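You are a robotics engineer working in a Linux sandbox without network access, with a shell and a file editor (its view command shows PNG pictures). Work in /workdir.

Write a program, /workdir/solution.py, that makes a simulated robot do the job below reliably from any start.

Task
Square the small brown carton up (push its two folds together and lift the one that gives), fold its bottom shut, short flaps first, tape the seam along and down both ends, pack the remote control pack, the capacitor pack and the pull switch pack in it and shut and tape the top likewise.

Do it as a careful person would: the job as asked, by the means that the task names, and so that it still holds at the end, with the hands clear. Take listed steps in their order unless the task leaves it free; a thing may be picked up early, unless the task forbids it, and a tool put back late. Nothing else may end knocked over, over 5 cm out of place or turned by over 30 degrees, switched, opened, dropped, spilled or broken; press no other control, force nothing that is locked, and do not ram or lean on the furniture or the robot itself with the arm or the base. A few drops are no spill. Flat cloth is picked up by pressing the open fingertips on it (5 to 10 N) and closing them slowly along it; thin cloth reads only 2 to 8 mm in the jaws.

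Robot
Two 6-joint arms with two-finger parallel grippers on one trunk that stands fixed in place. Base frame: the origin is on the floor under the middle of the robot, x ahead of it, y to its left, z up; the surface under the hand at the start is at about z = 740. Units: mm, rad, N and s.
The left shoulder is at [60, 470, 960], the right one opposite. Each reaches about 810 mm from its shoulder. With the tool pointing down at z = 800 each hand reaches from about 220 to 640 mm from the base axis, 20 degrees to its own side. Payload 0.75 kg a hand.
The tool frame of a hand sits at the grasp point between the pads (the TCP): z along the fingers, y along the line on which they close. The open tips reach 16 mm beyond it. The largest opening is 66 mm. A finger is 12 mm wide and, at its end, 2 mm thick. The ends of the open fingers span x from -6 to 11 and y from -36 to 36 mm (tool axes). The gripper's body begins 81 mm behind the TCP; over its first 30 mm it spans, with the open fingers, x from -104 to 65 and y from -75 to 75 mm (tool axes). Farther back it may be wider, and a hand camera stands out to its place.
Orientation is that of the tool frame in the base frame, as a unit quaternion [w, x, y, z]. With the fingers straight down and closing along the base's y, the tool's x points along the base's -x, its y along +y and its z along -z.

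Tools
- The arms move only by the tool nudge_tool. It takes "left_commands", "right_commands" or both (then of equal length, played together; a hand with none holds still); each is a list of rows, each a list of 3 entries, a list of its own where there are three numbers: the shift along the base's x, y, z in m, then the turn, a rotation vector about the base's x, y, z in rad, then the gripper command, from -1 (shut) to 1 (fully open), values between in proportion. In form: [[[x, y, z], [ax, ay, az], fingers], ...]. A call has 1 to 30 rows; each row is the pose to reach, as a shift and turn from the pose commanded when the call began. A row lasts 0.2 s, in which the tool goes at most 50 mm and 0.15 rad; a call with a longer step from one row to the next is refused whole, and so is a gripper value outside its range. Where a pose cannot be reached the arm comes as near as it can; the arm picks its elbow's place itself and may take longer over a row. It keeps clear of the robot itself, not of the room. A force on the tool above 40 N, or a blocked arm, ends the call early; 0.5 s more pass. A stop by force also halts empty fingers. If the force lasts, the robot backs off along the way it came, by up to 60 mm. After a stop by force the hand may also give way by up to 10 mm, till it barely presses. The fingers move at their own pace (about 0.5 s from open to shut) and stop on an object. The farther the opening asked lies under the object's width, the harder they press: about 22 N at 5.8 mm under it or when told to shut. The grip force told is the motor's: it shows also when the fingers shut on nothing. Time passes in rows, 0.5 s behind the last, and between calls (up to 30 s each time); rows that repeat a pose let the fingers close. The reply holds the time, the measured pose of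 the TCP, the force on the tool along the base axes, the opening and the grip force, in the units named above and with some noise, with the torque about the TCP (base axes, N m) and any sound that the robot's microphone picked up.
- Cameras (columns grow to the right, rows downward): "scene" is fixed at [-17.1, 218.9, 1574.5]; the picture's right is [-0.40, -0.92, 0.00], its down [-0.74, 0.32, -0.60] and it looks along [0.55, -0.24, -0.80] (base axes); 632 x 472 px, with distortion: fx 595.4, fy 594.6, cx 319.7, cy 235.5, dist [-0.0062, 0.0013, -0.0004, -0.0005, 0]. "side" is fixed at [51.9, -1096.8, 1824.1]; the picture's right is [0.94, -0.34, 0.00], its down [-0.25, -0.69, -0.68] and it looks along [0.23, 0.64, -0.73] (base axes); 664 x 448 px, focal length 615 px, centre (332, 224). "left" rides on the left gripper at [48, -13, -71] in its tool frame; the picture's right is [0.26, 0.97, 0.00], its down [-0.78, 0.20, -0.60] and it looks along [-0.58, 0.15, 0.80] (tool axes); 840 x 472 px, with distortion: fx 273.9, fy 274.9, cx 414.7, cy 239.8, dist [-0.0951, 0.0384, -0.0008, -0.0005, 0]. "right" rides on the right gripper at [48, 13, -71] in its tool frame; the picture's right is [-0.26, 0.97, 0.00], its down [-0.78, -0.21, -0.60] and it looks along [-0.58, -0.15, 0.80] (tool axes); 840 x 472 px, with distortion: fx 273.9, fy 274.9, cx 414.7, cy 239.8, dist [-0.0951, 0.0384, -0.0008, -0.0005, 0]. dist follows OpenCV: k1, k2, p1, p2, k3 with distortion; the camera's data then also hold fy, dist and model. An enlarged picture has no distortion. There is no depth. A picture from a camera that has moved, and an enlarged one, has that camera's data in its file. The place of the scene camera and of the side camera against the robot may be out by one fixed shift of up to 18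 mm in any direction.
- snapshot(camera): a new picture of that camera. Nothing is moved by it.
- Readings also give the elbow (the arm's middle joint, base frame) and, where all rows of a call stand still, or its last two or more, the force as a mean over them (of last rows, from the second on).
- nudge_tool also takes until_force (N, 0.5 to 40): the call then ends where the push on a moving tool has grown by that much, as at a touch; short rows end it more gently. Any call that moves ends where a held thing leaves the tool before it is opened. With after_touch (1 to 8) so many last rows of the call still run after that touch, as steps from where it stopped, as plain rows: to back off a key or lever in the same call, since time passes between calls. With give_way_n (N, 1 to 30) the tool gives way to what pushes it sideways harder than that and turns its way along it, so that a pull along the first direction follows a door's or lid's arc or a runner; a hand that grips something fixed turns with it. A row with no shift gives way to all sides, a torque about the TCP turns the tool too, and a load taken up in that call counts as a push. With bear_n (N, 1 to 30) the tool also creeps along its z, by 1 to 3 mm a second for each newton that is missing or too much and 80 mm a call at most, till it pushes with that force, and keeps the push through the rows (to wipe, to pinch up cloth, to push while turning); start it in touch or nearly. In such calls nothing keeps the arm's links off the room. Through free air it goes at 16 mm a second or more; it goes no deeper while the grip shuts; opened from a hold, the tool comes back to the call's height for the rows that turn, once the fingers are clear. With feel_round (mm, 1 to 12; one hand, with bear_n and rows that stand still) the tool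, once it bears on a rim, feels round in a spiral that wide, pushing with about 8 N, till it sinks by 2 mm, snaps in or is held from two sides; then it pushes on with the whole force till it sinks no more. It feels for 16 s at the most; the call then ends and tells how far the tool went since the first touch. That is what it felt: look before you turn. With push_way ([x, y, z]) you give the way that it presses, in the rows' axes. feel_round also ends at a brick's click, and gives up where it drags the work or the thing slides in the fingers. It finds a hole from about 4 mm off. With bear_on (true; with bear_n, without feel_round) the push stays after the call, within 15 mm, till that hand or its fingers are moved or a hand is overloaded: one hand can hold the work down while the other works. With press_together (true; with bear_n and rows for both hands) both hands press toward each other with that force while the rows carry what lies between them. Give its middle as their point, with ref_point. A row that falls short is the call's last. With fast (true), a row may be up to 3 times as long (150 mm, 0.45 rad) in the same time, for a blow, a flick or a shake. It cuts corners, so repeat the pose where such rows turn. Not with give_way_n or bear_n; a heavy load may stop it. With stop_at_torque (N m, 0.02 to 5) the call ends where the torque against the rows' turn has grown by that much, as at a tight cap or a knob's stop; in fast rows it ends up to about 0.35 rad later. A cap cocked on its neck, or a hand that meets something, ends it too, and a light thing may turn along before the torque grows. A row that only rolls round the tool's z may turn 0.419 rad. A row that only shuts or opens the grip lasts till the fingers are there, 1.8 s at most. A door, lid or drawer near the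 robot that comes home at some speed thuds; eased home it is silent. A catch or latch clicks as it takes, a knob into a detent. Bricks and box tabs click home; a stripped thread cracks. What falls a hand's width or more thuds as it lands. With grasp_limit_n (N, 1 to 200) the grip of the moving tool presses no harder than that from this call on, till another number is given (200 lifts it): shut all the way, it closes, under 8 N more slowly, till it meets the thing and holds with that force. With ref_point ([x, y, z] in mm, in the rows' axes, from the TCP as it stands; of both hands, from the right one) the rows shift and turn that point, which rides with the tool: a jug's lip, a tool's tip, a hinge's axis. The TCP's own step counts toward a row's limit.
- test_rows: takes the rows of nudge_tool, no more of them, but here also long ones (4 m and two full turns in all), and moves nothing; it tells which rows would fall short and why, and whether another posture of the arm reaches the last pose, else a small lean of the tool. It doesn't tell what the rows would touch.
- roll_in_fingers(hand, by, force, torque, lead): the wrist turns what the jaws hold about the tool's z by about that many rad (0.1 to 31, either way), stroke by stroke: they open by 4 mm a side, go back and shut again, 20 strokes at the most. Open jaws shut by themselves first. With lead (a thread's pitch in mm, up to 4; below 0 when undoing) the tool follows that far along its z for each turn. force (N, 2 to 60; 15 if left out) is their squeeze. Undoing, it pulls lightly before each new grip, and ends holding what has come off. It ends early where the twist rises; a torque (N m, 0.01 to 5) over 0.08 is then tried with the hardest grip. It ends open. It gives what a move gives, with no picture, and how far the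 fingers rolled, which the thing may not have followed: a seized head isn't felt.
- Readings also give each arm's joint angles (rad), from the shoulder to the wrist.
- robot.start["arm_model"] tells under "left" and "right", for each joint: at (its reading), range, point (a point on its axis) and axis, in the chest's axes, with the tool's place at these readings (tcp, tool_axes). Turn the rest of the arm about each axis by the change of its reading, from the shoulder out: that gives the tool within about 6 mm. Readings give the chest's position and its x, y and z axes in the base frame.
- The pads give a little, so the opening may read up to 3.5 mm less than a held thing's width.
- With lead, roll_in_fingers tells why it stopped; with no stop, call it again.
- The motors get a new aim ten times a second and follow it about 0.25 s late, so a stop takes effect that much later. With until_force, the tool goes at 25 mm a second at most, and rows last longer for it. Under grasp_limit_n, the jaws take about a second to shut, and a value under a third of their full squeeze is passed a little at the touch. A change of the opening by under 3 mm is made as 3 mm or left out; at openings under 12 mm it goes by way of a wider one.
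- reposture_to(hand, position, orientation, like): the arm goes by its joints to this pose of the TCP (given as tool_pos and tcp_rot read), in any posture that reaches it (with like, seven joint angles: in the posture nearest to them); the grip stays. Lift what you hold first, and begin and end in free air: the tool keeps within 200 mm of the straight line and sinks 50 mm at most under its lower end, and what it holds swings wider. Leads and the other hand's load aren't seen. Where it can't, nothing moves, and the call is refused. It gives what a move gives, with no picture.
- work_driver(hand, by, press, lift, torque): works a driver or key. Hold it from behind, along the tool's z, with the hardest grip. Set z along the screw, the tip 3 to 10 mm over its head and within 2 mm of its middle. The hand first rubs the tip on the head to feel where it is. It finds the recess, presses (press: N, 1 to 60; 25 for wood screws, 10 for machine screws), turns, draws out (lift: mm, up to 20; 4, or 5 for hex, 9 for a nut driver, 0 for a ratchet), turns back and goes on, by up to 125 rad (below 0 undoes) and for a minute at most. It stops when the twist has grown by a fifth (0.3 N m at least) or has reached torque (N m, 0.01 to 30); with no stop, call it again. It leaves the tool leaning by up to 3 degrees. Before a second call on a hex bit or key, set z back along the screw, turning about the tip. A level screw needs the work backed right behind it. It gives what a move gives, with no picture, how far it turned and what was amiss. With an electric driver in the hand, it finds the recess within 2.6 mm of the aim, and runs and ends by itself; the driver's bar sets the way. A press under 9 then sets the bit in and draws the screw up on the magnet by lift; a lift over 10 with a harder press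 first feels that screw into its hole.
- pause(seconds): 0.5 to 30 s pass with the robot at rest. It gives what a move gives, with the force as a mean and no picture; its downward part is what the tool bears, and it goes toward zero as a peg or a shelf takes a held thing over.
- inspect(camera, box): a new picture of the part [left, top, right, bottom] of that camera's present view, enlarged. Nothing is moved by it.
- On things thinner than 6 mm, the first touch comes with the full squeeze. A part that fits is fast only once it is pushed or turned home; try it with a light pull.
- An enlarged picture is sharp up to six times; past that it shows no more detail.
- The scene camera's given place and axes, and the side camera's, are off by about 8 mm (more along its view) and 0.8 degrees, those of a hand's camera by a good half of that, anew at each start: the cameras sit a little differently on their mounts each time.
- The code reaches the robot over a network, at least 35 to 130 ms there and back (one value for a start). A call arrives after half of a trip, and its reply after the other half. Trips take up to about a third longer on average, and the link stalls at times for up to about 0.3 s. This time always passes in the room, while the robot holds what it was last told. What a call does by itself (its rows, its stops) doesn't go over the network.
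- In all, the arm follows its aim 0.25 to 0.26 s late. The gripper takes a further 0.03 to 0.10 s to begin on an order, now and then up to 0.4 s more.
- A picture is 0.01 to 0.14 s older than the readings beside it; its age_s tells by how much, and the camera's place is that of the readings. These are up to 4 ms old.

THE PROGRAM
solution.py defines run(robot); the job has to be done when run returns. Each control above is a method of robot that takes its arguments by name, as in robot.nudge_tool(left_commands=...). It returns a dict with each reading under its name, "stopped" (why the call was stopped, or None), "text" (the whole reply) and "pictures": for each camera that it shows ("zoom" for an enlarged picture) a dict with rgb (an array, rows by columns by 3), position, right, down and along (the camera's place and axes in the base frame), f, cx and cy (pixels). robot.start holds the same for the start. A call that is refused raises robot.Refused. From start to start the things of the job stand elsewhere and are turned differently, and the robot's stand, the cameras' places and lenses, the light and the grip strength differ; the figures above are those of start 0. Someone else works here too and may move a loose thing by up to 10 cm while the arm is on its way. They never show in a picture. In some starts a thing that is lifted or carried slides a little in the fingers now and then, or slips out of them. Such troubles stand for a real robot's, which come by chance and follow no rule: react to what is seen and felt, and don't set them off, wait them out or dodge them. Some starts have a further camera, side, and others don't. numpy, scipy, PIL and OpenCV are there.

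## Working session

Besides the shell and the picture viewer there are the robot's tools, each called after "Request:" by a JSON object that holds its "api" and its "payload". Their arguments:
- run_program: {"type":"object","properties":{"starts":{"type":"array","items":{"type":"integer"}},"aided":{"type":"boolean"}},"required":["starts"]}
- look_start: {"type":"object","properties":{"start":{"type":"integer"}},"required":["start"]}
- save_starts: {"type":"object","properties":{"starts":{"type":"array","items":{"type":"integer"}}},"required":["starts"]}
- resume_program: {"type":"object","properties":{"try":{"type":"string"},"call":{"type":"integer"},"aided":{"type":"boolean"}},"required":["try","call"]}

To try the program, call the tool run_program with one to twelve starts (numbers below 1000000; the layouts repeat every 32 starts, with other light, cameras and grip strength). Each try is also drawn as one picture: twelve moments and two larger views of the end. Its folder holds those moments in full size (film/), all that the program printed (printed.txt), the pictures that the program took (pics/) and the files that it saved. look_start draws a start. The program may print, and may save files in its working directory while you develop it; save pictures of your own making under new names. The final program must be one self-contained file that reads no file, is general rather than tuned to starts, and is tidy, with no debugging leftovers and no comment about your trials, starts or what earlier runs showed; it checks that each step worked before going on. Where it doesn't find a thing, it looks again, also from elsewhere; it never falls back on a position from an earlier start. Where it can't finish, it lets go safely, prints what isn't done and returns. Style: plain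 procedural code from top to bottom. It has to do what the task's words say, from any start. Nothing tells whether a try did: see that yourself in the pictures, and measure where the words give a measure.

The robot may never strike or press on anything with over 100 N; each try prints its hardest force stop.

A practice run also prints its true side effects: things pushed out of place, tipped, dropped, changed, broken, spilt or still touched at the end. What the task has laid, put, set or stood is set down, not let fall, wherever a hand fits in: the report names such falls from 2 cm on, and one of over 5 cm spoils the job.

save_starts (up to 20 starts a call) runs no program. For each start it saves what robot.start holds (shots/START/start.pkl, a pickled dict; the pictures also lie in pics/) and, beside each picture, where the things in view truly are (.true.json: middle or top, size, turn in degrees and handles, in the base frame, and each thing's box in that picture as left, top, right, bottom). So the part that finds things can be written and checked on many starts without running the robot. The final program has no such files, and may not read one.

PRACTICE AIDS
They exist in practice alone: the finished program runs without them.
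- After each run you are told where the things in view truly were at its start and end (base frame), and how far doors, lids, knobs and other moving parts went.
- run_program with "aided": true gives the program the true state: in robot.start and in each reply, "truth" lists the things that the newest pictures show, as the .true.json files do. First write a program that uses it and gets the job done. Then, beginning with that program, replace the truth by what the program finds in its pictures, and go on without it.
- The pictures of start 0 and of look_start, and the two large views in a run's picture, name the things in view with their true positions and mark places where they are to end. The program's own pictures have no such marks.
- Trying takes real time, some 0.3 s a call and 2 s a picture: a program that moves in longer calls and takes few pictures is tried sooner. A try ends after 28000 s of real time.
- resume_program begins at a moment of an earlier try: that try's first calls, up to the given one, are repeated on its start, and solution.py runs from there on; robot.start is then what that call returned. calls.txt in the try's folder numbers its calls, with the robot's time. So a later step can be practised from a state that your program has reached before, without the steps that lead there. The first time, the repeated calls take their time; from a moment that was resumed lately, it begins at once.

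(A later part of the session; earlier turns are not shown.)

```bash
cd /workdir; cat src/p5_job.py; cat src/p3_steps.py
```

```text
# ---------------------------------------------------------------- the job

def free_hands():
    """Lets go of the carton, puts back what the hands carry and takes them up and away."""
    def rise(h, to):
        p, R = ARM[h]['aim_p'], ARM[h]['aim_R']
        away = V(0, SIDE[h] * 40, np.clip(to - p[2], 0, 220))
        go(h, drawn_in(h, p - R[:, 2] * 25, R), drawn_in(h, p + away, R), step=15)
    for h in HANDS:
        hold_still(h)
    if 'gun' in STATE and ARM['left']['opening'] < 8:
        STATE['things'][GUN], STATE['gun_astray'] = V(*ARM['left']['p'][:2], 0, 0, 0), True
        ARM['left'].update(push_at=O, load=0)
        del STATE['gun']
    if 'pack' in STATE:
        h, p, R, width = STATE['pack']
        if ARM[h]['opening'] > width - 10:
            rise(h, 980)
            go(h, drawn_in(h, V(*p[:2], 965), R), (p + Z * 60,), (p,), step=12)
        let_go_of_pack()
    for h in HANDS:
        if h == 'right' or 'gun' not in STATE:
            if ARM[h]['opening'] > 1 or ARM[h]['p'][2] > TABLE + 100:
                set_grip(h, min(1, (ARM[h]['opening'] + 20) / 33 - 1))
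        rise(h, 1060)
    if 'gun' in STATE:
        put_gun_back()


def back_off():
    """Frees the hands after a trouble, even if more troubles come on the way."""
    for attempt in range(3):
        try:
            return free_hands()
        except STATE['troubles'] as trouble:
            print('While freeing the hands: %s' % trouble)
            expect()
    raise RuntimeError('could not free the hands')


def work_till(done, act, what, tries=4):
    """Acts on the carton, looking at it after each attempt, till `done` holds for it."""
    for attempt in range(tries):
        carton = see_carton()
        if done(carton):
            return
        try:
            act(carton, attempt)
        except STATE['troubles'] as trouble:
            print('While trying to %s: %s' % (what, trouble))
            expect()
            back_off()
    if not done(see_carton()):
        raise RuntimeError('could not ' + what)


def bring_to(place, means, within=15, turned=6):
    work_till(lambda carton: is_at(carton, place, within, turned), lambda carton, attempt: means(carton, place),
              'move the carton')


def square_up():
    place = V(*roomiest(opening_points()), 90)
    bring_to(place + V(0, OPENING_SHIFT, 0), slide_flat, 12, 5)
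    work_till(lambda carton: abs(carton['square'] - 90) < 12, open_carton, 'square the carton up', 6)


def stand_on_end():
    def tip_up(carton, attempt):
        x, y, yaw, square = carton['fit'][:4]
        clear_of_stand = STAND_FRONT + np.hypot(127, 78) + 110 * abs(cosd(yaw)) + 12
        quarter_turn(carton, 0, 90, 0, 0, 20, carton_at(max(x, clear_of_stand), y, yaw, square, standing=True))
    work_till(lambda carton: carton['kind'][0], tip_up, 'stand the carton on end')


def tidy_gun():
    work_till(lambda carton: gun_is_home(), fetch_gun, 'put the tape gun back', 9)


def shut_and_tape():
    def tape(carton, attempt):
        tidy_gun()
        carton = see_carton()
        if not is_at(carton, place, 14, 5):
            shove(carton, place)
            carton = see_carton()
        fold_long_flaps(carton)
        shut = see_carton(['left'])
        expect(altered(shut, slice(4, 8), 90), altered(shut, LONG_FLAPS, 50))
        take_gun()
        run_tape(shut, carton, (0, -4, 4)[attempt % 3])
        put_gun_back()
    place = taping_place(see_carton())
    bring_to(place, drag, 10, 3.5)
    work_till(lambda carton: carton['fit'][SHORT_FLAPS].min() > 77, fold_short_flaps, 'fold the short flaps')
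    work_till(is_taped, tape, 'tape the seam', 6)
    tidy_gun()


def turn_over():
    def tip_over(carton, attempt):
        x, y, yaw, square = carton['fit'][:4]
        if carton['kind'][0]:
            quarter_turn(carton, 90, 0, 90, 0, 20, carton_at(x, y, yaw, square, (90,) * 4))
        else:
            quarter_turn(carton, 0, -90, 90, 30, 25, carton_at(x, y, yaw, 180 - square, standing=True, other_end=90))
    bring_to(V(*roomiest(turning_points()), 90), shove, 15, 7)
    work_till(lambda carton: carton['kind'] == (True, 90), tip_over, 'turn the carton over', 6)


def pack_all():
    def spread(carton, attempt):
        place = V(362, np.clip(carton['fit'][1], -40, 40), 90)
        if is_at(carton, place, 12):
            spread_long_flaps(carton)
        else:
            drag(carton, place)

    def pack_it(carton, attempt):
        if attempt > 1:
            find_thing(name, STATE['things'][name], 130)
        place = packing_place(name, carton)
        if STATE['things'][name][3] == ON_END:
            lay_down(name, carton)
        elif is_at(carton, place):
            pack(name, carton)
        else:
            drag(carton, place)
    work_till(lambda carton: carton['fit'][LONG_FLAPS].max() < -62, spread, 'spread the long flaps', 6)
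    for name in PACKS:
        work_till(lambda carton: is_packed(name, carton), pack_it, 'pack the ' + name, 12)


JOB = [('square the carton up', square_up), ('stand it on end', stand_on_end),
       ('shut and tape its bottom', shut_and_tape), ('turn it over', turn_over),
       ('pack the three packs', pack_all), ('shut and tape its top', shut_and_tape)]


def run(robot):
    begin(robot)
    STATE['troubles'] = RuntimeError, ValueError, robot.Refused
    for h in HANDS:
        view_of(h, robot.start['pictures'][h])
    left_to_do = list(JOB)
    try:
        if not any(survey() for _ in range(3)):
            raise RuntimeError('the flat carton is not to be seen')
        while left_to_do:
            left_to_do[0][1]()
            del left_to_do[0]
    except Exception as trouble:
        print('Stopped: %s. Not done: %s.' % (trouble, ', '.join(what for what, _ in left_to_do)))
    for attempt in range(2):
        try:
            if left_to_do or attempt:
                back_off()
            for h in HANDS:
                park(h)
            return
        except STATE['troubles'] as trouble:
            print('While taking the hands away: %s' % trouble)

# ---------------------------------------------------------------- looking

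# Where a camera goes to see the flat carton: x, y toward its own side, z, its picture's up, wrist flipped.
CALIBRATION_POSES = [(362, 227, 1062, 158, False), (238, 22, 1117, 177, False), (279, -38, 1111, 12, False),
                     (490, 187, 1107, -39, False), (350, 210, 960, 100, False), (426, 190, 1023, 71, True),
                     (297, 50, 1057, 8, True), (330, 300, 1110, 90, False)]
BENCH = V(380, 20, TABLE)


def aim_camera(h, eye, target, up, above=18):
    """The tool pose that puts the hand's camera at `eye` with the target above its axis, clear of the fingers."""
    position, axes = ARM[h]['mount']
    R = frame(target - eye, -up) @ turn(X, -above) @ axes.T
    return eye - R @ position, R


def look_from(h, eye, target, up, flipped=False):
    """A list of the view from there; it is empty if the arm does not get there."""
    try:
        swing(h, *drawn_in(h, *aim_camera(h, eye, target, up)), grip=1, flipped=flipped)
    except STATE['troubles']:
        return []
    return [snapshot(h)]


def park(h):
    swing(h, *aim_camera(h, V(330, SIDE[h] * 360, 1110), BENCH, Z), grip=1)


def survey():
    """Calibrates on the flat carton and finds it, the gun, the packs and the table's edge; False if it can't."""
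    for h in HANDS:
        park(h)
    views = []
    for h in HANDS:
        for x, y, z, up, flipped in CALIBRATION_POSES:
            views += look_from(h, V(x, SIDE[h] * y, z), BENCH, heading(-SIDE[h] * up), flipped)
        park(h)
    place = V(*BENCH[:2], 90)
    place = calibrate_from(views, place + search(views[:2] + views[-2:], flat_carton(place), BENCH, BROWN, 200, 45, 14))
    if place is None:
        return False
    STATE.update(carton=carton_at(*place, 2), guesses=[], edge=table_edge(views[::3]), things={})
    left, right = ([view for view in views if view['name'] == h] for h in HANDS)
    for x, y in ((470, -130), (440, -300)):
        right += look_from('right', V(x, y, 1105), V(610, y, TABLE), -X)
    park('right')
    for name in (GUN, *PACKS):
        guess, span = (V(400, 350, 0), 200) if name == GUN else (V(550, -150, 90, FLAT), 280)
        place = fit_gun(left, guess, span, 60) if name == GUN else fit_pack(name, right, guess, span, [FLAT])
        STATE['things'][name] = find_thing(name, guess, span) if place is None else place
    return True


def find_thing(name, guess, span, hands=HANDS):
    """Looks for a pack or the gun on the table, from one place after another, with the nearer hand first."""
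    target, views, place = V(*guess[:2], TABLE + 20), [], None
    height = 1200 if name == GUN and span > 150 else 1100
    for h in hands if name == GUN else hands[::-1]:
        for back, aside, up in ((110, 40, -X), (60, 120, Z), (170, 100, -X), (-60, 120, Z)):
            eye = V(np.clip(target[0] - back, 290, 520), SIDE[h] * max(SIDE[h] * target[1] + aside, 120), height)
            views = views[-1 - (name == GUN):] + look_from(h, eye, target, up)
            if len(views) > 1:
                seen = views, V(*guess), span
                place = fit_fallen_gun(*seen) if name == GUN else fit_pack(name, *seen)
            if place is not None:
                break
        if place is None or h == 'right' or name != GUN:
            park(h)
        if place is not None:
            STATE['things'][name] = place
            return place
    raise RuntimeError('the %s is not to be seen' % name)


def expect(*cartons):
    """Notes states that the carton may be in after what is about to be done, the likeliest first."""
    STATE['guesses'] = [*cartons, *STATE['guesses'], STATE['carton']][:4]


def see_carton(hands=HANDS):
    """The carton's state; it is looked at anew if it has been touched since the last look."""
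    if not STATE['guesses']:
        return STATE['carton']
    views, fits, likeliest = [], [], STATE['guesses'][0]
    target = likeliest['middle']
    for *eye, enough in ((330, 300, 1120, .6), (430, 270, 1130, .6), (290, 380, 1060, .55), (360, 200, 1150, .48)):
        views = views[-2:] + [view for h in hands for view in look_from(h, V(1, SIDE[h], 1) * eye, target, Z)]
        if len(views) > 1:
            guesses = STATE['guesses']
            if len(fits) > 1:
                knocked_by = search(views, likeliest['shape'], target, BROWN, 240, 75, 12)
                guesses = guesses + [altered(likeliest, slice(3), likeliest['fit'][:3] + knocked_by)]
            fits.append(fit_carton(views, guesses))
            carton, met = max(fits, key=lambda fit: fit[1])
            if met > enough:
                STATE.update(carton=carton, guesses=[])
                return carton
    raise RuntimeError('the carton is not to be made out')


# ---------------------------------------------------------------- choosing places

def hand_points(p, R, grip=1, push=None):
    opening = 33 * (grip + 1)
    body = [middle + grid(*[np.linspace(-1, 1, 6)] * 3) * half for middle, half in HAND_PARTS]
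    return p + np.vstack(finger_points(1, opening) + finger_points(-1, opening) + body) @ R.T


def clearance(points, shapes):
    middles, axes, halves = (np.concatenate(part) for part in zip(*shapes))
    outside = np.abs(np.einsum('pnj,njk->pnk', points[:, None] - middles, axes)) - halves
    return (norm(outside.clip(0), axis=2) + outside.max(2).clip(None, 0)).min(initial=100)


def obstacles(but=None):
    return [thing_at(name, place, True) for name, place in STATE['things'].items() if name != but]


def turning_points():
    """Points of the carton and of the hands on it, as it is turned over at the base's origin."""
    holds = (0, 0, 0, 20), (0, 90, 30, 25), (-45, 45, 30, 25), (-90, 0, 30, 25)
    hands = [hand_points(*pose) for hold in holds for pose in clamp(carton_at(0, 0, 90), *hold, gap=20)]
    return np.vstack(hands + [grid(np.linspace(-127, 132, 14), np.linspace(-118, 118, 13), [TABLE + 5])])


def opening_points():
    """Points of the flat carton and of the hands on it, and those of standing it up, which follows."""
    hands = [hand_points(*pose) for pose in fold_tips(carton_at(0, OPENING_SHIFT, 90, 2), 2, 0, 0)]
    flat = grid(np.linspace(-127, 131, 14), np.linspace(-185, 185, 19) + OPENING_SHIFT, [TABLE + 5])
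    return np.vstack(hands + [flat, turning_points() + X * OPENING_DRIFT])


def roomiest(points, places=None, liked=V(350, 0, 0)):
    """The place (x, y) from which these points keep clear of all things, and that is near the one liked."""
    def merit(place):
        return -sum(max(0, 16 - clearance(points + place, [other])) ** 2 for other in others) - norm(place - liked)
    points, others = points[points[:, 2] < TABLE + 80], obstacles()
    if places is None:
        places = grid(np.arange(max(305, STATE['edge'] + 75), 386, 5), np.arange(-130, 41, 5), [0])
    return max(places, key=merit)[:2]


def taping_place(carton):
    """Where the carton, its seam slanting from the left arm to the right, leaves room to take the gun.

    Once it stands on its taped bottom it is so low that the gun's nose must also keep off the robot's stand.
    """
    def merit(place):
        shape = carton_at(*place, 90, (45, 90, 45, 90), *carton['kind'])['shape']
        return min(clearance(hand, [shape]), 18) + place[1] / 4
    hand = np.vstack([hand_points(*gun_grasp(STATE['things'][GUN], up)) for up in (0, 40, 80)])
    x, y, yaw = (354, 0, 42) if carton['kind'][1] else (333, 20, 41)
    return max((V(max(x - d / 3, STATE['edge'] + 95), y - d, yaw - d / 8) for d in range(0, 36, 5)), key=merit)


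def is_at(carton, place, within=15, turned=6):
    return norm(carton['fit'][:2] - place[:2]) < within and abs(carton['yaw'] - place[2]) < turned


def approach(poses, flipped=False):
    """Brings both hands, one after the other, to their poses in free air."""
    for h, (p, R, grip, *_) in zip(HANDS, poses):
        try:
            swing(h, *drawn_in(h, p, R), grip, flipped)
        except STATE['robot'].Refused:
            swing(h, *drawn_in(h, p + V(0, SIDE[h] * 70, 70), R), grip, flipped)
            go(h, drawn_in(h, p, R))


def withdraw(up, outward=0):
    both([(*drawn_in(h, ARM[h]['aim_p'] + V(0, SIDE[h] * outward, up), ARM[h]['aim_R']), None, O) for h in HANDS])


# ---------------------------------------------------------------- squaring up

FRONT_CORNER = V(-1.6, 0, 16.2)    # of the shut fingers' end, when the tool leans
HEEL = V(8, 0, 16.2)               # its other corner, the lowest
OPENING_SHIFT = 80                 # how far to the right the carton's middle goes as it is opened
OPENING_DRIFT = 16                 # and how far from the robot


def slide_flat(carton, place):
    """Slides the flat carton to (x, y, yaw) under two fingertips."""
    def tips(x, up, push):
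        out = [heading(x[2]) * SIDE[h] for h in HANDS]
        return [(V(*x[:2], TABLE + 10 + up) + d * 120 - lean(-d, 10) @ TIP, lean(-d, 10), -1, push) for d in out]
    start = carton['fit'][:3]
    pull = np.r_[place[:2] - start[:2], 0] / max(norm(place[:2] - start[:2]) / 3.5, 5)
    approach(tips(start, 80, O))
    both(tips(start, 12, O), step=20)
    settle(*HANDS)
    expect(carton_at(*place, 2))
    both(tips(start, 0, O), tips(start, 0, -Z * 9), step=5, dwell=1)
    both(*[tips(start + (place - start) * u, 0, pull - Z * 9) for u in np.linspace(0, 1, 6)], step=10, dwell=1)
    both(tips(place, 0, -Z * 5), tips(place, 5, O), tips(place, 60, O), step=12)


def fold_tips(carton, square, tipped, squeeze, lift=0):
    """Fingertips at the carton's two folds, once it is opened to `square` and tipped up about its right foot."""
    def travel(angle):
        return WIDE * (1 - cosd(angle) - np.interp(angle, (32, 85), (.152, 0))) * (angle > 32)
    u, wall = -carton['along'], square - tipped
    foot = V(*carton['fit'][:2], TABLE) + u * (LONG - WIDE * cosd(carton['square'])) / 2
    foot = foot + u * (travel(wall) - travel(carton['square']))
    low_fold = foot + LONG * (Z * sind(tipped) - u * cosd(tipped))
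    high_fold = foot + WIDE * (u * cosd(wall) + Z * sind(wall))
    diagonal, skin = unit(high_fold - low_fold), u * BOARD * sind(wall)
    by = np.interp(square, (50, 85, 135), (24, 51, 56))
    left = low_fold - skin + Z * (lift + 9.6 * sind(by) + np.interp(square, (20, 45), (-2, 3)))
    left_push = squeeze * diagonal * (1, 1, tipped > 0) - Z * np.interp(square, (6, 32), (7, 0)) * (lift == 0)
    right = high_fold + skin + Z * (lift - np.clip(square / 3, 4, min(12 + tipped / 5, 14)))
    RL, RR = lean(u, by), lean(-u, np.interp(square, (10, 60, 85, 110, 140), (11, 4, 4, 12, 30)))
    return [(left - RL @ FRONT_CORNER, RL, -1, left_push), (right - RR @ FRONT_CORNER, RR, -1, -squeeze * diagonal)]


def feel_table(poses):
    """Sets both fingertips slowly on the table under these poses; gives the heights to aim at for a bare touch."""
    def at(heights):
        return [(V(*p[:2], TABLE + height - (R @ HEEL)[2]), R, -1, O) for (p, R, *_), height in zip(poses, heights)]

    def heels():
        return V(*[(ARM[h]['p'] + ARM[h]['R'] @ HEEL)[2] - TABLE for h in HANDS])
    both(at((6, 6)), step=3)
    above_aim = heels() - 6
    both(at(-2 - above_aim), step=1, dwell=1)
    return heels() - above_aim


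def open_carton(carton, attempt):
    """Pushes the folds together, lifts the one that gives and bends the walls past square, so that they stay."""
    def tips(square, squeeze, tipped=0, lift=0, left=0, right=0):
        gaps = np.outer((left, -right), carton['along']) + np.outer(amiss, Z)
        return [(p + gap, *rest) for (p, *rest), gap in zip(fold_tips(carton, square, tipped, squeeze, lift), gaps)]

    def fold_gap(key):
        return norm(np.subtract(*[ARM[h][key + 'p'] + ARM[h][key + 'R'] @ FRONT_CORNER for h in HANDS]))
    start, amiss = carton['square'], np.zeros(2)
    approach(tips(start, 0, lift=70, left=10, right=12))
    both(tips(start, 0, lift=12, left=7, right=10), step=20)
    settle(*HANDS)
    opened = carton['fit'][:2] - carton['along'][:2] * OPENING_SHIFT
    expect(carton_at(*opened, carton['yaw'], 84), carton_at(*opened, carton['yaw'], 50), altered(carton, 3, 18))
    if start < 12:
        amiss = feel_table(tips(start, 0, left=7, right=10))
    both((tips(start, 0, left=7)[0], tips(start, 0, lift=3, right=10)[1]), step=1.5, dwell=1)
    carton = carton_at(*(carton['middle'] + carton['along'] * 7)[:2], carton['yaw'], start)
    squeezes = (2, 6, 12, 20, 32, 45, 58, 72, 85), np.array((23, 23, 22, 18, 14, 11, 9, 8, 7))
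    first = np.interp(start, *squeezes) * (1 + .06 * attempt)
    go('right', tips(start, 0, right=8)[1], tips(start, 4, right=-2)[1], step=2)
    both(*[tips(start, first * share) for share in (.3, .6, .85, 1)], step=4, dwell=1)
    for angles in ((6, 12, 20, 32), (45, 58), (72, 85)):
        way = [tips(a, min(first, np.interp(a, *squeezes) + 3 * attempt * (a < 25))) for a in angles if a > start]
        if way:
            both(*way, step=7, dwell=1)
            if start < 30 and angles[0] < 60 and abs(fold_gap('') - fold_gap('aim_')) > 16:
                raise RuntimeError('the fold did not give')
    both(*[tips(85 + tipped, 6, tipped) for tipped in (0, 10, 20, 30, 40)], step=12)
    try:
        both(tips(136, 6, 51), step=8)
    except RuntimeError:
        print('The walls bend no farther.')
    wait(10)
    both(*[tips(95 + .8 * tipped, tipped / 10, tipped) for tipped in (50, 40, 30, 20, 10, 0)], step=12)
    both(tips(95, 0, lift=20, left=40, right=45), tips(95, 0, lift=120, left=60, right=70), step=20)


# ---------------------------------------------------------------- turning and moving the carton

def clamp(carton, tipped, roll, out, up, squeeze=0, gap=0, lift=0):
    """Both hands on the short walls, with the carton's near end tipped up by that much from lying.

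    The fingertips are `out` and `up` from the walls' middles, as the carton lies.
    """
    away, along, upward = (rz(carton['yaw'] - 90) @ ry(tipped)).T
    height = 78 * cosd(tipped) + (127 if tipped > 0 else -54) * sind(tipped) + lift
    back = rz(carton['yaw'] - 90) @ ry(roll) @ Z
    poses = []
    for h in HANDS:
        inward = -SIDE[h] * along
        R = turn(np.cross(Z, inward), 6) @ frame(inward, np.cross(back, inward))
        tip = V(*carton['fit'][:2], TABLE + height) - inward * (113.3 + gap) + away * out + upward * up
        poses.append((tip - R @ TIP, R, .2, inward * squeeze))
    return poses


def quarter_turn(carton, start, end, roll, out, up, result):
    """Rolls the carton by its short walls a quarter round, to the result's x; aside too if things lie near."""
    def hands(tipped, *more):
        x = np.interp(abs(tipped - start), (0, 15), (carton['fit'][0], result['fit'][0]))
        return clamp(altered(carton, 0, x), tipped, roll + tipped - start, out, up, *more)
    here = V(*carton['fit'][:2], 0)
    _, y = roomiest(turning_points(), here + grid([0], np.arange(-30, 31, 5), [0]), here)
    approach(hands(start, 0, 30, 120), flipped=True)
    both(hands(start, 0, 20), spin=.14)
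    settle(*HANDS)
    expect(altered(result, 1, y))
    both(hands(start), hands(start, 8), step=6, dwell=1)
    carton = altered(carton, 1, y)
    both(hands(start, 8, 0, 12), step=6)
    both(*[hands(tipped, 8, 0, 12) for tipped in np.linspace(start, end, 9)], step=15, spin=.1)
    both(hands(end, 8), hands(end), hands(end, 0, 20, 5), step=6)
    both(hands(end, 0, 50, 130))


def shove(carton, place):
    """Moves the standing carton to (x, y, yaw) between the open fingers, at two of its corners."""
    def cage(x, up, gap):
        t, poses = heading(x[2]), []
        for h in HANDS:
            out = SIDE[h] * unit(t + np.cross(Z, t))
            corner = V(*x[:2], carton['middle'][2] + 19 + up) + SIDE[h] * (t * 113.3 + np.cross(Z, t) * 78.3)
            poses.append((corner - out * (27 - gap) - lean(-out, 20) @ TIP, lean(-out, 20), 1, O))
        return poses
    start = carton['fit'][:3]
    end = place + V(0, 0, np.clip(place[2] - start[2], -5, 5))
    approach(cage(start, 85, 15))
    settle(*HANDS)
    expect(altered(carton, slice(3), place))
    both(cage(start, 0, 15), *[cage(start + (end - start) * u, 0, 0) for u in np.linspace(0, 1, 7)], step=12, dwell=1)
    both(cage(place, 0, 15), cage(place, 85, 15), step=20)


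def drag(carton, place):
    """Moves the standing carton to (x, y, yaw) by its two short flaps."""
    def pinch(x, up, grip):
        t, poses = heading(x[2]), []
        for h in HANDS:
            out, angle = SIDE[h] * t, carton['flaps'][2 + SIDE[h]]
            by, aside = (32, 20) if h == 'left' else (10, 0)
            R = turn(t, -by) @ frame(out * sind(angle - 3) - Z * cosd(angle - 3), t)
            hinge = V(*x[:2], carton['middle'][2] + 47.5) + out * 111.7 + np.cross(Z, t) * aside
            poses.append((hinge + 42 * (Z * cosd(angle) - out * sind(angle)) + Z * up, R, grip))
        return poses
    start = carton['fit'][:3]
    approach(pinch(start, 100, .3))
    both(pinch(start, 55, .3))
    settle(*HANDS)
    expect(altered(carton, slice(3), place))
    both(pinch(start, 0, .3), step=15)
    both(pinch(start, 0, -1), dwell=1, grasp_limit_n=200)
    both(*[pinch(start + (place - start) * u, 1, -1) for u in np.linspace(0, 1, 7)], step=10, spin=.06, dwell=1)
    both(pinch(place, 1, .3), dwell=1)
    both(pinch(place, 55, .3))
    withdraw(55)


# ---------------------------------------------------------------- flaps

def flap_point(carton, h, long, angle, radius, off):
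    """A point `off` outside a flap on that hand's side, `radius` from its hinge, and the flap's outward normal."""
    out = SIDE[h] * carton['across' if long else 'along']
    hinge = carton['middle'] + (out * 76.6 + Z * 50.5 if long else out * 110 + Z * 47.5)
    normal = Z * sind(angle) + out * cosd(angle)
    return hinge + radius * (Z * cosd(angle) - out * sind(angle)) + off * normal, normal


def fold_short_flaps(carton, attempt):
    """Folds both short flaps well past shut and holds them, so that they spring back no farther than shut."""
    def tips(angle, radius, off, push):
        poses = []
        for h in HANDS:
            point, normal = flap_point(carton, h, False, max(angle, carton['flaps'][2 + SIDE[h]] - 4), radius, 3 + off)
            R = lean(-SIDE[h] * carton['along'], 15, -90)
            point, R = point - R[:, 0] * 12, turn(np.cross(R[:, 0], Z), -7) @ R
            poses.append((point - R @ TIP, R, -1, -push * normal))
        return poses

    def radius(angle):
        return np.interp(max(angle, carton['fit'][SHORT_FLAPS].max()), (10, 30, 60, 100), (58, 55, 48, 42))
    before = tips(-20, radius(0), 22, 0)
    approach([(p + Z * 70, *rest) for p, *rest in before])
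    both(before)
    settle(*HANDS)
    expect(altered(carton, SHORT_FLAPS, 84))
    both(*[tips(a, radius(a), 0, push) for a, push in ((0, 0), (5, 2), (10, 4), (20, 4), (30, 4), (45, 4))], step=3.5)
    both(*[tips(a, radius(a), 0, 4) for a in (60, 80, 100, 120, 135, 146)], step=7)
    wait(14 + 5 * attempt)
    both(*[tips(a, 42, 0, 0) for a in np.linspace(146, 60, 5)], tips(60, 45, 30, 0), step=15)
    withdraw(85)


def spread_long_flaps(carton):
    """Bends both long flaps out and down, so that a hand gets into the carton."""
    def tips(angle, radius=52, off=0, push=0):
        poses = []
        for h in HANDS:
            point, normal = flap_point(carton, h, True, min(angle, carton['flaps'][1 + SIDE[h]]), radius, -4 - off)
            R = lean(-SIDE[h] * carton['along'], 35)
            poses.append((point - R @ TIP, R, -1, push * normal))
        return poses
    before = tips(20, off=14)
    approach([(p + Z * 75, *rest) for p, *rest in before])
    settle(*HANDS)
    expect(altered(carton, LONG_FLAPS, -77))
    both(before, step=15)
    both(*[tips(-a, push=min(7, a / 8)) for a in range(0, 121, 15)], step=8)
    wait(6)
    both(*[tips(-a, off=off) for a, off in ((100, 0), (80, 5), (60, 10), (40, 20))], step=15)
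    withdraw(70, 40)


def holding_pose(carton, up=0, press=0, back=0, opening=66, roll=0):
    """The right hand with a fingertip on each long flap, near the far end."""
    d = rz(52) @ carton['along']
    R = turn(d, roll) @ lean(d, 40, 180)
    tip = carton['middle'] + carton['along'] * 80 - carton['across'] * 21 + Z * (55.5 + up)
    return tip - R @ V(0, opening / 2, 16), R, opening / 33 - 1, -Z * press - carton['along'] * back


def fold_long_flaps(carton):
    """Folds both long flaps shut; the right hand takes both over and stays, holding them down."""
    def tips(angle, off=0, push=0):
        poses = []
        for h in HANDS:
            now = max(angle, carton['flaps'][1 + SIDE[h]])
            more, face = np.interp(now, (-45, 0), (14, 0)), max(now, -35)
            point, normal = flap_point(carton, h, True, face, 55, off + 4 - SIDE[h])
            point += flap_point(carton, h, True, now, 76, 3)[0] - flap_point(carton, h, True, face, 76, 3)[0]
            R = (lean(rz(-135) @ carton['along'], 42 + more) if h == 'left' else
                 lean(rz(52) @ carton['along'], 40 + more, 180))
            poses.append((point + carton['along'] * 80 - R @ TIP, R, -1, -push * normal))
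        return poses
    start = carton['fit'][LONG_FLAPS].min()
    before = tips(start, 25)
    approach([(p + Z * 70, *rest) for p, *rest in before])
    both(before)
    settle(*HANDS)
    expect(altered(carton, slice(4, 8), 90), altered(carton, LONG_FLAPS, 45))
    schedule = zip((-65, -50, -35, -20, 0, 5, 15, 30, 45, 60, 75, 90), (3, 4, 4, 5, 5, 6, 9, 9, 8, 8, 9, 11))
    both(tips(start), *[tips(a, 0, push) for a, push in schedule if a > start], step=5.5)
    go('right', *[holding_pose(carton, 2, 9, 0, opening, 12) for opening in np.linspace(0, 66, 12)])
    go('right', holding_pose(carton, 0, 20), spin=.05, dwell=1)
    away = ARM['left']['aim_p'] + carton['across'] * 60 + carton['along'] * 30 + Z * 110
    go('left', tips(90, 10)[0], (away,), step=20)
```

```bash
cd /workdir; ls runs/116_start164 runs/116_start164/film; ls runs/116_start164/pics | tail -80 | tr '\n' ' '; sed -n 395,420p runs/116_start164/calls.txt | cut -c1-200
```

```text
runs/116_start164:
calls.txt
film
film.png
pics
printed.txt
solution.py

runs/116_start164/film:
00_0s.png
01_40s.png
02_87s.png
03_129s.png
04_191s.png
05_270s.png
06_372s.png
07_518s.png
08_711s.png
09_833s.png
10_990s.png
11_1151s.png
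407_left.json 407_left.png 410_right.json 410_right.png 425_left.json 425_left.png 428_right.json 428_right.png 432_right.json 432_right.png 436_right.json 436_right.png 438_right.json 438_right.png 442_right.json 442_right.png 444_right.json 444_right.png 449_left.json 449_left.png 464_left.json 464_left.png 466_right.json 466_right.png 468_right.json 468_right.png 470_right.json 470_right.png 473_right.json 473_right.png 475_right.json 475_right.png 478_right.json 478_right.png 480_right.json 480_right.png 485_left.json 485_left.png 501_left.json 501_left.png 503_right.json 503_right.png 505_right.json 505_right.png 509_right.json 509_right.png 524_left.json 524_left.png 527_right.json 527_right.png 529_right.json 529_right.png 532_right.json 532_right.png 546_left.json 546_left.png 549_right.json 549_right.png 552_right.json 552_right.png 567_left.json 567_left.png 570_right.json 570_right.png 585_left.json 585_left.png 588_right.json 588_right.png 603_left.json 603_left.png 606_right.json 606_right.png 621_left.json 621_left.png 624_right.json 624_right.png 639_left.json 639_left.png 642_right.json 642_right.png 395 752.2 s snapshot
396 754.4 s reposture_to
397 758.2 s reposture_to
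398 760.0 s nudge_tool
399 760.8 s nudge_tool
400 760.9 s snapshot
401 762.1 s nudge_tool
402 763.0 s nudge_tool
403 764.1 s nudge_tool
404 764.9 s nudge_tool
405 765.6 s nudge_tool
406 767.6 s nudge_tool
407 769.1 s nudge_tool
408 774.3 s nudge_tool
409 775.1 s nudge_tool
410 777.6 s nudge_tool
411 778.9 s nudge_tool
412 781.3 s nudge_tool
413 782.2 s nudge_tool
414 784.2 s reposture_to
415 784.3 s snapshot
416 785.3 s reposture_to
417 785.4 s snapshot
418 787.9 s reposture_to
419 788.0 s snapshot
420 789.1 s reposture_to
```

```bash
cd /workdir; cat src/p1_base.py; cat src/dev1.py
```

```text
"""Erects a small carton, tapes its bottom, packs three packs in it and tapes its top.

Units are mm, N and degrees (joint angles in rad), in the robot's base frame.
"""
import cv2
import numpy as np
from scipy.optimize import least_squares, minimize
from scipy.spatial.transform import Rotation

# ---------------------------------------------------------------- geometry


def V(*a):
    return np.array(a, float)


O, X, Y, Z = V(0, 0, 0), V(1, 0, 0), V(0, 1, 0), V(0, 0, 1)
TABLE = 740.0
STAND_FRONT = 174.0    # the x to which the robot's stand reaches out, a hand's width above the table
norm = np.linalg.norm


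def unit(v):
    return np.asarray(v, float) / norm(v)


def sind(d):
    return np.sin(np.radians(d))


def cosd(d):
    return np.cos(np.radians(d))


def wrap(d, period=360):
    return (d + period / 2) % period - period / 2


def rotvec(v):
    return cv2.Rodrigues(np.asarray(v, float))[0]


def logrot(R):
    return Rotation.from_matrix(R).as_rotvec()


def turn(axis, d):
    return rotvec(unit(axis) * np.radians(d))


def ry(d):
    c, s = cosd(d), sind(d)
    return np.array([[c, 0, s], [0, 1, 0], [-s, 0, c]])


def rz(d):
    c, s = cosd(d), sind(d)
    return np.array([[c, -s, 0], [s, c, 0], [0, 0, 1]])


def heading(d):
    return V(cosd(d), sind(d), 0)


def frame(z, y):
    """Tool axes with the fingers along z, closing as nearly along y as they can."""
    z = unit(z)
    y = unit(y - z * (y @ z))
    return np.column_stack([np.cross(y, z), y, z])


def lean(d, by, roll=0):
    """Tool axes that point down, leaning `by` toward the level direction d, jaws across d."""
    return frame(unit(d) * sind(by) - Z * cosd(by), np.cross(Z, d)) @ rz(roll)


def grid(*axes):
    return np.stack(np.meshgrid(*axes, indexing='ij'), -1).reshape(-1, len(axes)).astype(float)


# ---------------------------------------------------------------- arm model

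HANDS = ('left', 'right')
SIDE = {'left': 1, 'right': -1}
SHOULDER = {'left': V(60, 470, 960), 'right': V(60, -470, 960)}
MIRROR = {'left': V(-1, 1, 1, -1, 1, -1), 'right': V(1, 1, 1, 1, 1, 1)}
UPPER_ARM, ELBOW_BEND, FOREARM, HAND = 305.9, 0.196, 300.0, 199.7
JOINT_MIN = V(-3.054, -1.815, 0.035, -3.054, -1.832, -3.054)
JOINT_MAX = V(3.054, 1.221, 3.106, 3.054, 2.199, 3.054)
STIFFNESS = V(80, 280, 270, 70, 140, 10) * 1000          # N mm / rad
FRICTION = V(.0024, .0117, .0096, .0038, .0043, .0034)   # rad by which a joint trails
REACH = 598                                              # shoulder to wrist
TIP = V(0, 0, 16)


def forward(h, a):
    """TCP, tool axes, Jacobian and the joints' places for six joint angles."""
    a = np.degrees(a)
    R1 = rz(a[0])
    shoulder = SHOULDER[h]
    elbow = shoulder + R1 @ ry(a[1] + np.degrees(ELBOW_BEND))[:, 2] * UPPER_ARM
    R3 = R1 @ ry(a[1] + a[2])
    wrist = elbow + R3[:, 2] * FOREARM
    R4 = R3 @ rz(a[3])
    R = R4 @ ry(a[4]) @ rz(a[5])
    p = wrist + R[:, 2] * HAND
    axes = np.array([Z, R1[:, 1], R1[:, 1], R3[:, 2], R4[:, 1], R[:, 2]])
    joints = np.array([shoulder, shoulder, elbow, wrist, wrist, wrist])
    return p, R, np.vstack([np.cross(axes, p - joints).T, axes.T]), joints


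def tool(h, a):
    return forward(h, a)[:2]


def wrist_reach(h, p, R):
    return norm(p - R[:, 2] * HAND - SHOULDER[h])


def drawn_in(h, p, R):
    """The pose, brought toward the shoulder on the level as far as it takes to be within easy reach."""
    d = p - R[:, 2] * HAND - SHOULDER[h]
    return p - unit(d * (1, 1, 0)) * max(0, norm(d[:2]) - np.sqrt((REACH - 18) ** 2 - d[2] ** 2)), R


def inverse(h, p, R, flipped):
    """Joint angles for a pose, with the wrist bent one way or, flipped, the other."""
    d = p - R[:, 2] * HAND - SHOULDER[h]
    elbow = np.arccos(np.clip((d @ d - UPPER_ARM ** 2 - FOREARM ** 2) / (2 * UPPER_ARM * FOREARM), -1, 1))
    rise = np.arctan2(np.hypot(d[0], d[1]), d[2])
    rise -= np.arctan2(FOREARM * np.sin(elbow), UPPER_ARM + FOREARM * np.cos(elbow))
    a1, a2, a3 = np.arctan2(d[1], d[0]), rise - ELBOW_BEND, elbow + ELBOW_BEND
    M = (rz(np.degrees(a1)) @ ry(np.degrees(a2 + a3))).T @ R
    s = -1 if flipped else 1
    return V(a1, a2, a3, np.arctan2(s * M[1, 2], s * M[0, 2]), s * np.arccos(np.clip(M[2, 2], -1, 1)),
             np.arctan2(s * M[2, 1], -s * M[2, 0]))


def inverse_near(h, p, R, near):
    """The joint angles for a pose that follow on from `near` without a jump."""
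    both = [inverse(h, p, R, flipped) for flipped in (False, True)]
    for a in both:
        a[[3, 5]] = near[[3, 5]] + wrap(a[[3, 5]] - near[[3, 5]], 2 * np.pi)
    return min(both, key=lambda a: np.abs(a - near).sum())


def overreach(h, p, R, a=None):
    """By about how many mm a pose lies beyond the arm's reach or a joint's range; below 0 if within them."""
    a = inverse(h, p, R, False) if a is None else a
    return max(wrist_reach(h, p, R) - REACH, *(a - JOINT_MAX) * 300, *(JOINT_MIN - a) * 300)


def within_reach(h, p, R):
    return overreach(h, p, R) < 0


def sag(h, a):
    """How far the arm's own weight turns each joint from its command."""
    p, _, J, joints = forward(h, a)

    def moment(d):
        return np.cross(d, -Z * 1e-6) @ J[3:]
    return (moment(joints[2] - joints[0]) * V(0, 23, 0, 0, 0, 0)
            + moment(joints[3] - joints).diagonal() * V(0, 30.4, 28, 0, 0, 0)
            + moment(p - joints[3]) * V(0, 13.6, 12.5, 38, 18.3, 0))


# ---------------------------------------------------------------- motion
# A waypoint is (TCP, tool axes, grip, push); None, or a short tuple, keeps what there is.
# The push is a force on the world, made by commanding the soft joints that much too far.

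STATE = {}
ARM = {h: {} for h in HANDS}


def call(name, **arguments):
    """One robot call; keeps its readings and what was heard."""
    reply = getattr(STATE['robot'], name)(**arguments)
    if 'left_tool_pos' in reply:
        take_readings(reply)
    STATE['heard'] += ' '.join(line for line in reply['text'].split('\n') if line.startswith('heard'))
    return reply


def take_readings(reply):
    for h, arm in ARM.items():
        w, x, y, z = reply[h + '_tcp_rot']
        told = V(*reply[h + '_joint angles'])[[0, 1, 3, 4, 5, 6]] * MIRROR[h]
        finer = inverse_near(h, V(*reply[h + '_tool_pos']), Rotation.from_quat([x, y, z, w]).as_matrix(), told)
        arm['read'] = finer if np.abs(finer - told).max() < .004 else told
        arm['p'], arm['R'] = tool(h, arm['read'] + arm['offset'])
        arm['opening'], arm['force'] = reply[h + '_opening'], V(*reply[h + '_force'])


def begin(robot):
    STATE.clear()
    STATE.update(robot=robot, heard='')
    for arm in ARM.values():
        arm.clear()
        arm.update(offset=np.zeros(6), grip=1.0, push_at=O, load=0.0, load_at=O)
    take_readings(robot.start)
    for h in HANDS:
        hold_still(h)


def set_aim(h, a, **more):
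    ARM[h].update(aim=a, **more)
    ARM[h]['aim_p'], ARM[h]['aim_R'] = tool(h, a)


def reposture(h, a, trail):
    arm = ARM[h]
    command = a - arm['offset'] - sag(h, a) + trail + lead(h, a, O)
    p, R = tool(h, command)
    x, y, z, w = Rotation.from_matrix(R).as_quat()
    reply = call('reposture_to', hand=h, position=p.tolist(), orientation=[float(v) for v in (w, x, y, z)],
                 like=np.insert(command * MIRROR[h], 2, 0).tolist())
    set_aim(h, a, command=(p, R), trail=trail, trim=np.zeros(6), push=O)
    return reply


def hold_still(h):
    """Makes the place where the arm is its aim, with no push."""
    reposture(h, ARM[h]['read'] + ARM[h]['offset'], np.zeros(6))


def lead(h, a, push):
    """The joint offsets that give this push and bear the load in the hand."""
    arm = ARM[h]
    _, R, J, _ = forward(h, a)
    pairs = (push, arm['push_at']), (Z * arm['load'], arm['load_at'])
    return sum(J.T @ np.r_[f, np.cross(R @ r, f)] for f, r in pairs) / STIFFNESS


def command_rows(h, rows):
    """nudge_tool rows for rows of (joint angles, grip, push), and the arm's state behind them."""
    arm = ARM[h]
    p0, R0 = last_p, last_R = arm['command']
    before, trail = arm['aim'] + lead(h, arm['aim'], arm['push']), arm['trail']
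    out = []
    for a, grip, push in rows:
        led = a + lead(h, a, push)
        trail, before = np.clip(trail + 4 * (led - before), -FRICTION, FRICTION), led
        p, R = tool(h, led - arm['offset'] - sag(h, a) + trail + arm['trim'])
        step, spin = p - last_p, logrot(R @ last_R.T)
        last_p = last_p + step * min(1, 49.5 / (norm(step) + 1e-9))
        last_R = rotvec(spin * min(1, .148 / (norm(spin) + 1e-9))) @ last_R
        out.append([((last_p - p0) / 1000).tolist(), logrot(last_R @ R0.T).tolist(), float(grip)])
    return out, dict(a=a, command=(last_p, last_R), trail=trail, grip=grip, push=push)


def play(rows, **options):
    for i in range(0, len(next(iter(rows.values()))), 30):
        made = {h: command_rows(h, rows[h][i:i + 30]) for h in rows}
        reply = call('nudge_tool', **{h + '_commands': made[h][0] for h in rows}, **options)
        for h in rows:
            set_aim(h, **made[h][1])
        if reply['stopped']:
            for h in HANDS:
                hold_still(h)
            raise RuntimeError('an arm was stopped: ' + str(reply['stopped']))


def plan_rows(ways, step, spin, by_joints):
    """Rows of (joint angles, grip, push) that take the hands through their waypoints together."""
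    now = {h: (ARM[h]['aim_p'], ARM[h]['aim_R'], ARM[h]['grip'], ARM[h]['push']) for h in ways}
    angles = {h: ARM[h]['aim'] for h in ways}
    rows = {h: [] for h in ways}
    for goals in zip(*ways.values()):
        goal = {h: tuple(old if new is None else new for old, new in zip(now[h], tuple(g) + (None,) * 3))
                for h, g in zip(ways, goals)}
        tracks, count = {}, 1
        for h in ways:
            (p0, R0), (p1, R1) = now[h][:2], goal[h][:2]
            track = [angles[h]]
            end = inverse(h, p1, R1, angles[h][4] < 0)
            for u in np.linspace(0, 1, 13)[1:]:
                if by_joints:
                    a = angles[h] + (end - angles[h]) * u
                    p, R = (p1, R1) if u == 1 else tool(h, a)
                else:
                    p, R = p0 + (p1 - p0) * u, rotvec(logrot(R1 @ R0.T) * u) @ R0
                    a = inverse_near(h, p, R, track[-1])
                if overreach(h, p, R, a) > max(0, overreach(h, p0, R0, angles[h]) + .5):
                    raise RuntimeError('the %s arm cannot reach %s' % (h, np.round(p)))
                pa, Ra = tool(h, track[-1])
                need = max(norm(p - pa) / step, norm(logrot(R @ Ra.T)) / spin, np.abs(a - track[-1]).max() / .16)
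                count = max(count, int(np.ceil(12 * need - 1e-3)))
                track.append(a)
            tracks[h] = np.array(track)
        for h in ways:
            for u in np.arange(1, count + 1) / count:
                angles[h] = V(*[np.interp(u * 12, range(13), column) for column in tracks[h].T])
                rows[h].append((angles[h], goal[h][2], now[h][3] + (goal[h][3] - now[h][3]) * u))
        now = goal
    return rows


def move(left=None, right=None, step=30, spin=.11, dwell=0, by_joints=False, **options):
    """Takes one hand or both through lists of waypoints, at `step` mm a row at the most."""
    ways = {h: way for h, way in zip(HANDS, (left, right)) if way}
    rows = plan_rows(ways, step, spin, by_joints)
    play({h: r + r[-1:] * dwell for h, r in rows.items()}, **options)


def go(h, *waypoints, **options):
    move(**{h: list(waypoints)}, **options)


def both(*pairs, **options):
    move([pair[0] for pair in pairs], [pair[1] for pair in pairs], **options)


def shift(h, d, **options):
    go(h, (ARM[h]['aim_p'] + d, None, None, O), **options)


def set_grip(h, grip, dwell=1, **options):
    go(h, (None, None, grip), dwell=dwell, **options)


def swing(h, p, R, grip=None, flipped=False):
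    """Goes to a pose in free air by the joints, whatever posture the arm is in."""
    arm = ARM[h]
    a = inverse(h, p, R, flipped)
    if overreach(h, p, R, a) > 0:
        raise RuntimeError('the %s arm cannot reach %s' % (h, np.round(p)))
    if grip is not None and grip != arm['grip']:
        set_grip(h, grip, 0)
    reply = reposture(h, a, np.clip(4 * (a - arm['aim']), -FRICTION, FRICTION))
    if reply['stopped'] or np.abs(arm['read'] + arm['offset'] - a).max() > .1:
        hold_still(h)
        raise RuntimeError('the %s arm did not get to %s' % (h, np.round(p)))


def settle(*hands):
    """Corrects what the arms, in free air, are short of their aims."""
    hands = [h for h in hands if norm(ARM[h]['p'] - ARM[h]['aim_p']) > 1.5]
    for h in hands:
        arm = ARM[h]
        error = arm['aim'] - arm['offset'] - arm['read']
        taken_up = np.sign(error) * FRICTION * np.where(error * arm['trail'] > 0, 1, .7)
        arm['trail'] = np.where(np.abs(error) > .002, taken_up, arm['trail'])
        arm['trim'] = arm['trim'] + error * .7
    if hands:
        play({h: [(ARM[h]['aim'], ARM[h]['grip'], ARM[h]['push'])] for h in hands})


def wait(seconds):
    call('pause', seconds=seconds)


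# ---- dev: truth logs, marks at each step, truth as a fallback for vision
def _c(n): return V(*DEV['T'][n]['centre'])
def true_carton(T=None, seen=None, gauge=None):
    T = T or DEV['T']; c = lambda n: V(*T[n]['centre'])
    try: a, b, f, k = c('c left wall'), c('c right wall'), c('c'), c('c back wall')
    except KeyError: return None
    mid = (a + b + f + k) / 4; t = a - b; t *= np.sign(t[1] + .3*t[0]); yaw = np.degrees(np.arctan2(t[1], t[0])); v = k - f
    w = V(*T['c left wall']['axis']); standing = abs(w[2]) > .7
    if standing: sq = (np.degrees(np.arctan2(v[1], v[0])) - yaw) % 180
    else: sq = np.degrees(np.arctan2(abs(v[2]), -np.sign(v[2]) * v @ unit(t)))
    if not standing and abs(v[2]) < 20: sq = T['c left wall']['now']
    up = Z if standing else -np.cross(unit(t), Z); ends = {}
    for e in ('top', 'bottom'):
        fl = {n: T[n] for n in T if n.startswith('c ') and n.endswith(e)}
        ends[bool((np.mean([V(*x['pivot']) for x in fl.values()], 0) - mid) @ up > 0)] = fl
    if len(ends) < 2: return None
    other = np.mean([x['now'] for x in ends[False].values()])
    m = carton_at(*mid[:2], yaw, sq, (0,)*4, standing, 90 if other > 45 else 0); hinge = m['shape'][0][0::3]
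    flaps = [0]*4
    for n, x in ends[True].items(): flaps[norm(hinge - c({'left': 'c left wall', 'right': 'c right wall', 'front': 'c', 'back': 'c back wall'}[n.split()[1]]), axis=1).argmin()] = x['now']
    g = DEV.get('gauge', O) if gauge is None else gauge
    out = carton_like(m, np.r_[mid[:2] + g[:2], yaw + g[2], sq, flaps]); out['dz'] = mid[2] - m['middle'][2]; out['other'] = [round(x['now']) for x in ends[False].values()]
    return out
def true_thing(name):
    t = DEV['T'].get('red tape gun' if name == GUN else name)
    return None if t is None else np.r_[V(*t['centre'][:2], t['yaw']) + DEV.get('gauge', O), 0]
def true_gun():
    t = DEV['T']['red tape gun']; s = ARM['left']; c = V(*t['centre']); d = V(*t['handles'][0]) - c
    R0 = s['R'] @ gun_in_hand(40, O)[1]
    def res(w):
        R = rotvec(w) @ R0
        return np.r_[R @ V(-93.6, -16.5, 0) - d, 2*(np.degrees(np.arccos(np.clip(R[2, 2], -1, 1))) - t['tilt']), 80*np.cross(R[:, 0], heading(t['yaw']))[2], .5*w]
    R = rotvec(least_squares(res, V(.01, .01, .01)).x) @ R0
    return s['R'].T @ (c + DEV.get('gauge', O) * (1, 1, 0) - s['p']), s['R'].T @ R
def gun_words(m, g): return 'beta %.0f pry %.1f lean %.1f tcp %s roller %s' % (np.degrees(np.arctan2(g[2, 0], -g[2, 2])), np.degrees(np.arcsin(g[1, 0])), np.degrees(np.arcsin(g[1, 2])), f1(-g.T @ m), f0(m + g @ ROLLER))
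_survey = survey
def survey():
    ok = _survey()
    if ok and DEV['T']:
        t = true_carton(gauge=O) or STATE['carton']; DEV['gauge'] = STATE['carton']['fit'][:3] - t['fit'][:3]
        print('survey', f0(STATE['carton']['fit'][:3]), 'gauge', f1(DEV['gauge']), 'edge', STATE['edge'], *[f0(wrap(p[:4] - true_thing(n), 180)) for n, p in STATE['things'].items() if true_thing(n) is not None])
    return ok
_see_carton, _fit_carton = see_carton, fit_carton
TRUST = False
def fit_carton(views, guesses):
    c, met = _fit_carton(views, guesses); DEV['met'] = met
    if met <= .6: print('    poor look', f0(c['fit']), round(met, 2))
    return c, met
def see_carton(hands=HANDS):
    new = bool(STATE['guesses']); DEV['tag'] = 'carton'; c = _see_carton(hands); DEV['tag'] = None
    if new:
        t = true_carton() if DEV['T'] else None
        print('    carton', f0(c['fit']), 'm%.2f' % DEV['met'], *(['| off', f0(c['fit'] - t['fit']), 'dz', round(t['dz'])] if t and (np.any(np.abs(c['fit'] - t['fit']) > V(5, 5, 3, 4, 9, 9, 9, 9)) or abs(t['dz']) > 4) else []))
    return c
_see_gun = see_gun_in_hand
def see_gun_in_hand():
    DEV['tag'] = 'gun'; _see_gun(); DEV['tag'] = None
    m, g = STATE['gun']; t = true_gun() if 'red tape gun' in DEV['seen'] else None
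    print('    gun', round(np.degrees(np.arctan2(g[2, 0], -g[2, 2]))), f0(-g.T @ m), *(['off', f0((m + g @ ROLLER - t[0] - t[1] @ ROLLER) @ g)] if t else []))
_taped_points = taped_points
def taped_points(views, carton, points):
    r = _taped_points(views, carton, points)
    if len(points) > 5: print('    seam', r.sum())
    else: print('    end', '+-'[int((points[0] - carton['middle']) @ carton['along'] < 0)], ''.join('.#'[int(x)] for x in _taped_points(views, carton, points[0] + (7 - np.arange(14) * 5)[:, None] * Z)))
    return r
_shows_pack = shows_pack
def shows_pack(view, carton, name):
    r = _shows_pack(view, carton, name); t = DEV['T'].get(name)
    print('    in carton', r, *([f0((V(*t['centre']) - carton['middle']) @ rz(carton['yaw']))] if t else [])); return r
TRACE = open('trace.txt', 'w'); _call1 = call
def call(name, **k):
    import sys
    r = _call1(name, **k); f = sys._getframe(1); where = ''
    while f and not where:
        if f.f_code.co_name == DEV.get('step') or f.f_code.co_name.startswith('tape_'): where = '%s+%d' % (f.f_code.co_name[:12], f.f_lineno - f.f_code.co_firstlineno)
        f = f.f_back
    if where and name != 'snapshot':
        t = true_carton() if DEV['T'] else None; s = '%d %d %s' % (DEV['n'], DEV['clock'], where)
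        for h in HANDS:
            if h + '_commands' in k or k.get('hand') == h or name == 'pause': s += ' %s%s F%s w%.0f' % (h[0], f0(ARM[h]['p']), f0(ARM[h]['force']), ARM[h]['opening'])
        if t: s += ' c%s z%d' % (f0(t['fit']), round(t['middle'][2] + t['dz']))
        if 'gun' in STATE and 'red tape gun' in DEV['seen'] and t:
            m, g = true_gun(); s += ' rol%s b%.0f' % (f0((ARM['left']['p'] + ARM['left']['R'] @ (m + g @ ROLLER) - t['middle']) @ rz(t['yaw'])), np.degrees(np.arctan2(g[2, 0], -g[2, 2])))
            P = lambda p, R: f0((p + R @ ARM['left']['push_at'] - t['middle']) @ rz(t['yaw']))
            s += ' pry%.1f mod%s aim%s' % (np.degrees(np.arcsin(g[1, 0])), P(ARM['left']['p'], ARM['left']['R']), P(ARM['left']['aim_p'], ARM['left']['aim_R']))
        if DEV.get('step') == 'fetch_gun' and 'red tape gun' in DEV['seen']: g = DEV['T']['red tape gun']; s += ' GUN%s y%d t%d' % (f0(g['centre']), g['yaw'], g['tilt'])
        s += ' '.join(l[6:] for l in r['text'].split('\n') if l.startswith('heard'))
        builtins.print(s.replace(', ', ' '), file=TRACE, flush=True)
    return r
def _wrap(name):
    f = globals()[name]
    def g(*a, **k):
        DEV['k'] = DEV.get('k', 0) + 1; n = '%02d' % DEV['k']
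        pickle.dump((ARM, {k: v for k, v in STATE.items() if k not in ('robot', 'troubles')}, {k: v for k, v in DEV.items() if k != 'pics'}), open(n + '.pkl', 'wb'))
        print(n, name, 'call', DEV['n'], 't', round(DEV['clock']), *[f0(x) if isinstance(x, np.ndarray) else x for x in a if isinstance(x, (np.ndarray, str, int))])
        DEV['step'] = name
        try: return f(*a, **k)
        finally: dump()
    globals()[name] = g
for _n in 'slide_flat open_carton quarter_turn shove drag fold_short_flaps spread_long_flaps fold_long_flaps take_gun run_tape put_gun_back fetch_gun pack lay_down stroke_pack back_off'.split(): _wrap(_n)
_run = run
def run_from(robot, f, first, last=6, before=None):
    resume(robot, f); STATE['troubles'] = RuntimeError, robot.Refused; DEV['k'] -= 1
    try:
        if before: before()
        for what, step in JOB[first:last]: step()
    except STATE['troubles'] as e: print('Stopped:', e); back_off()
    for h in HANDS: park(h)
_find_thing = find_thing
def find_thing(name, *a, **k):
    try: r = _find_thing(name, *a, **k)
    except RuntimeError: r = None
    t = DEV['T'].get('red tape gun' if name == GUN else name)
    if t and (r is None or name != GUN or STATE.get('gun_astray') or abs(r[3]) > 1): print('    found', name[:4], None if r is None else f0(r), 'true', f0(t['centre']), round(t['yaw']), 't%d' % t.get('tilt', 0))
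    if r is None: raise RuntimeError('the %s is not to be seen' % name)
    return r
def run(robot):
    import traceback
    try: main(robot)
    except Exception: print(traceback.format_exc())
    print('END call', DEV['n'], 't', round(DEV['clock']), 'real', round(time.time() - DEV['t0'])); dump()
def main(robot): _run(robot)
```

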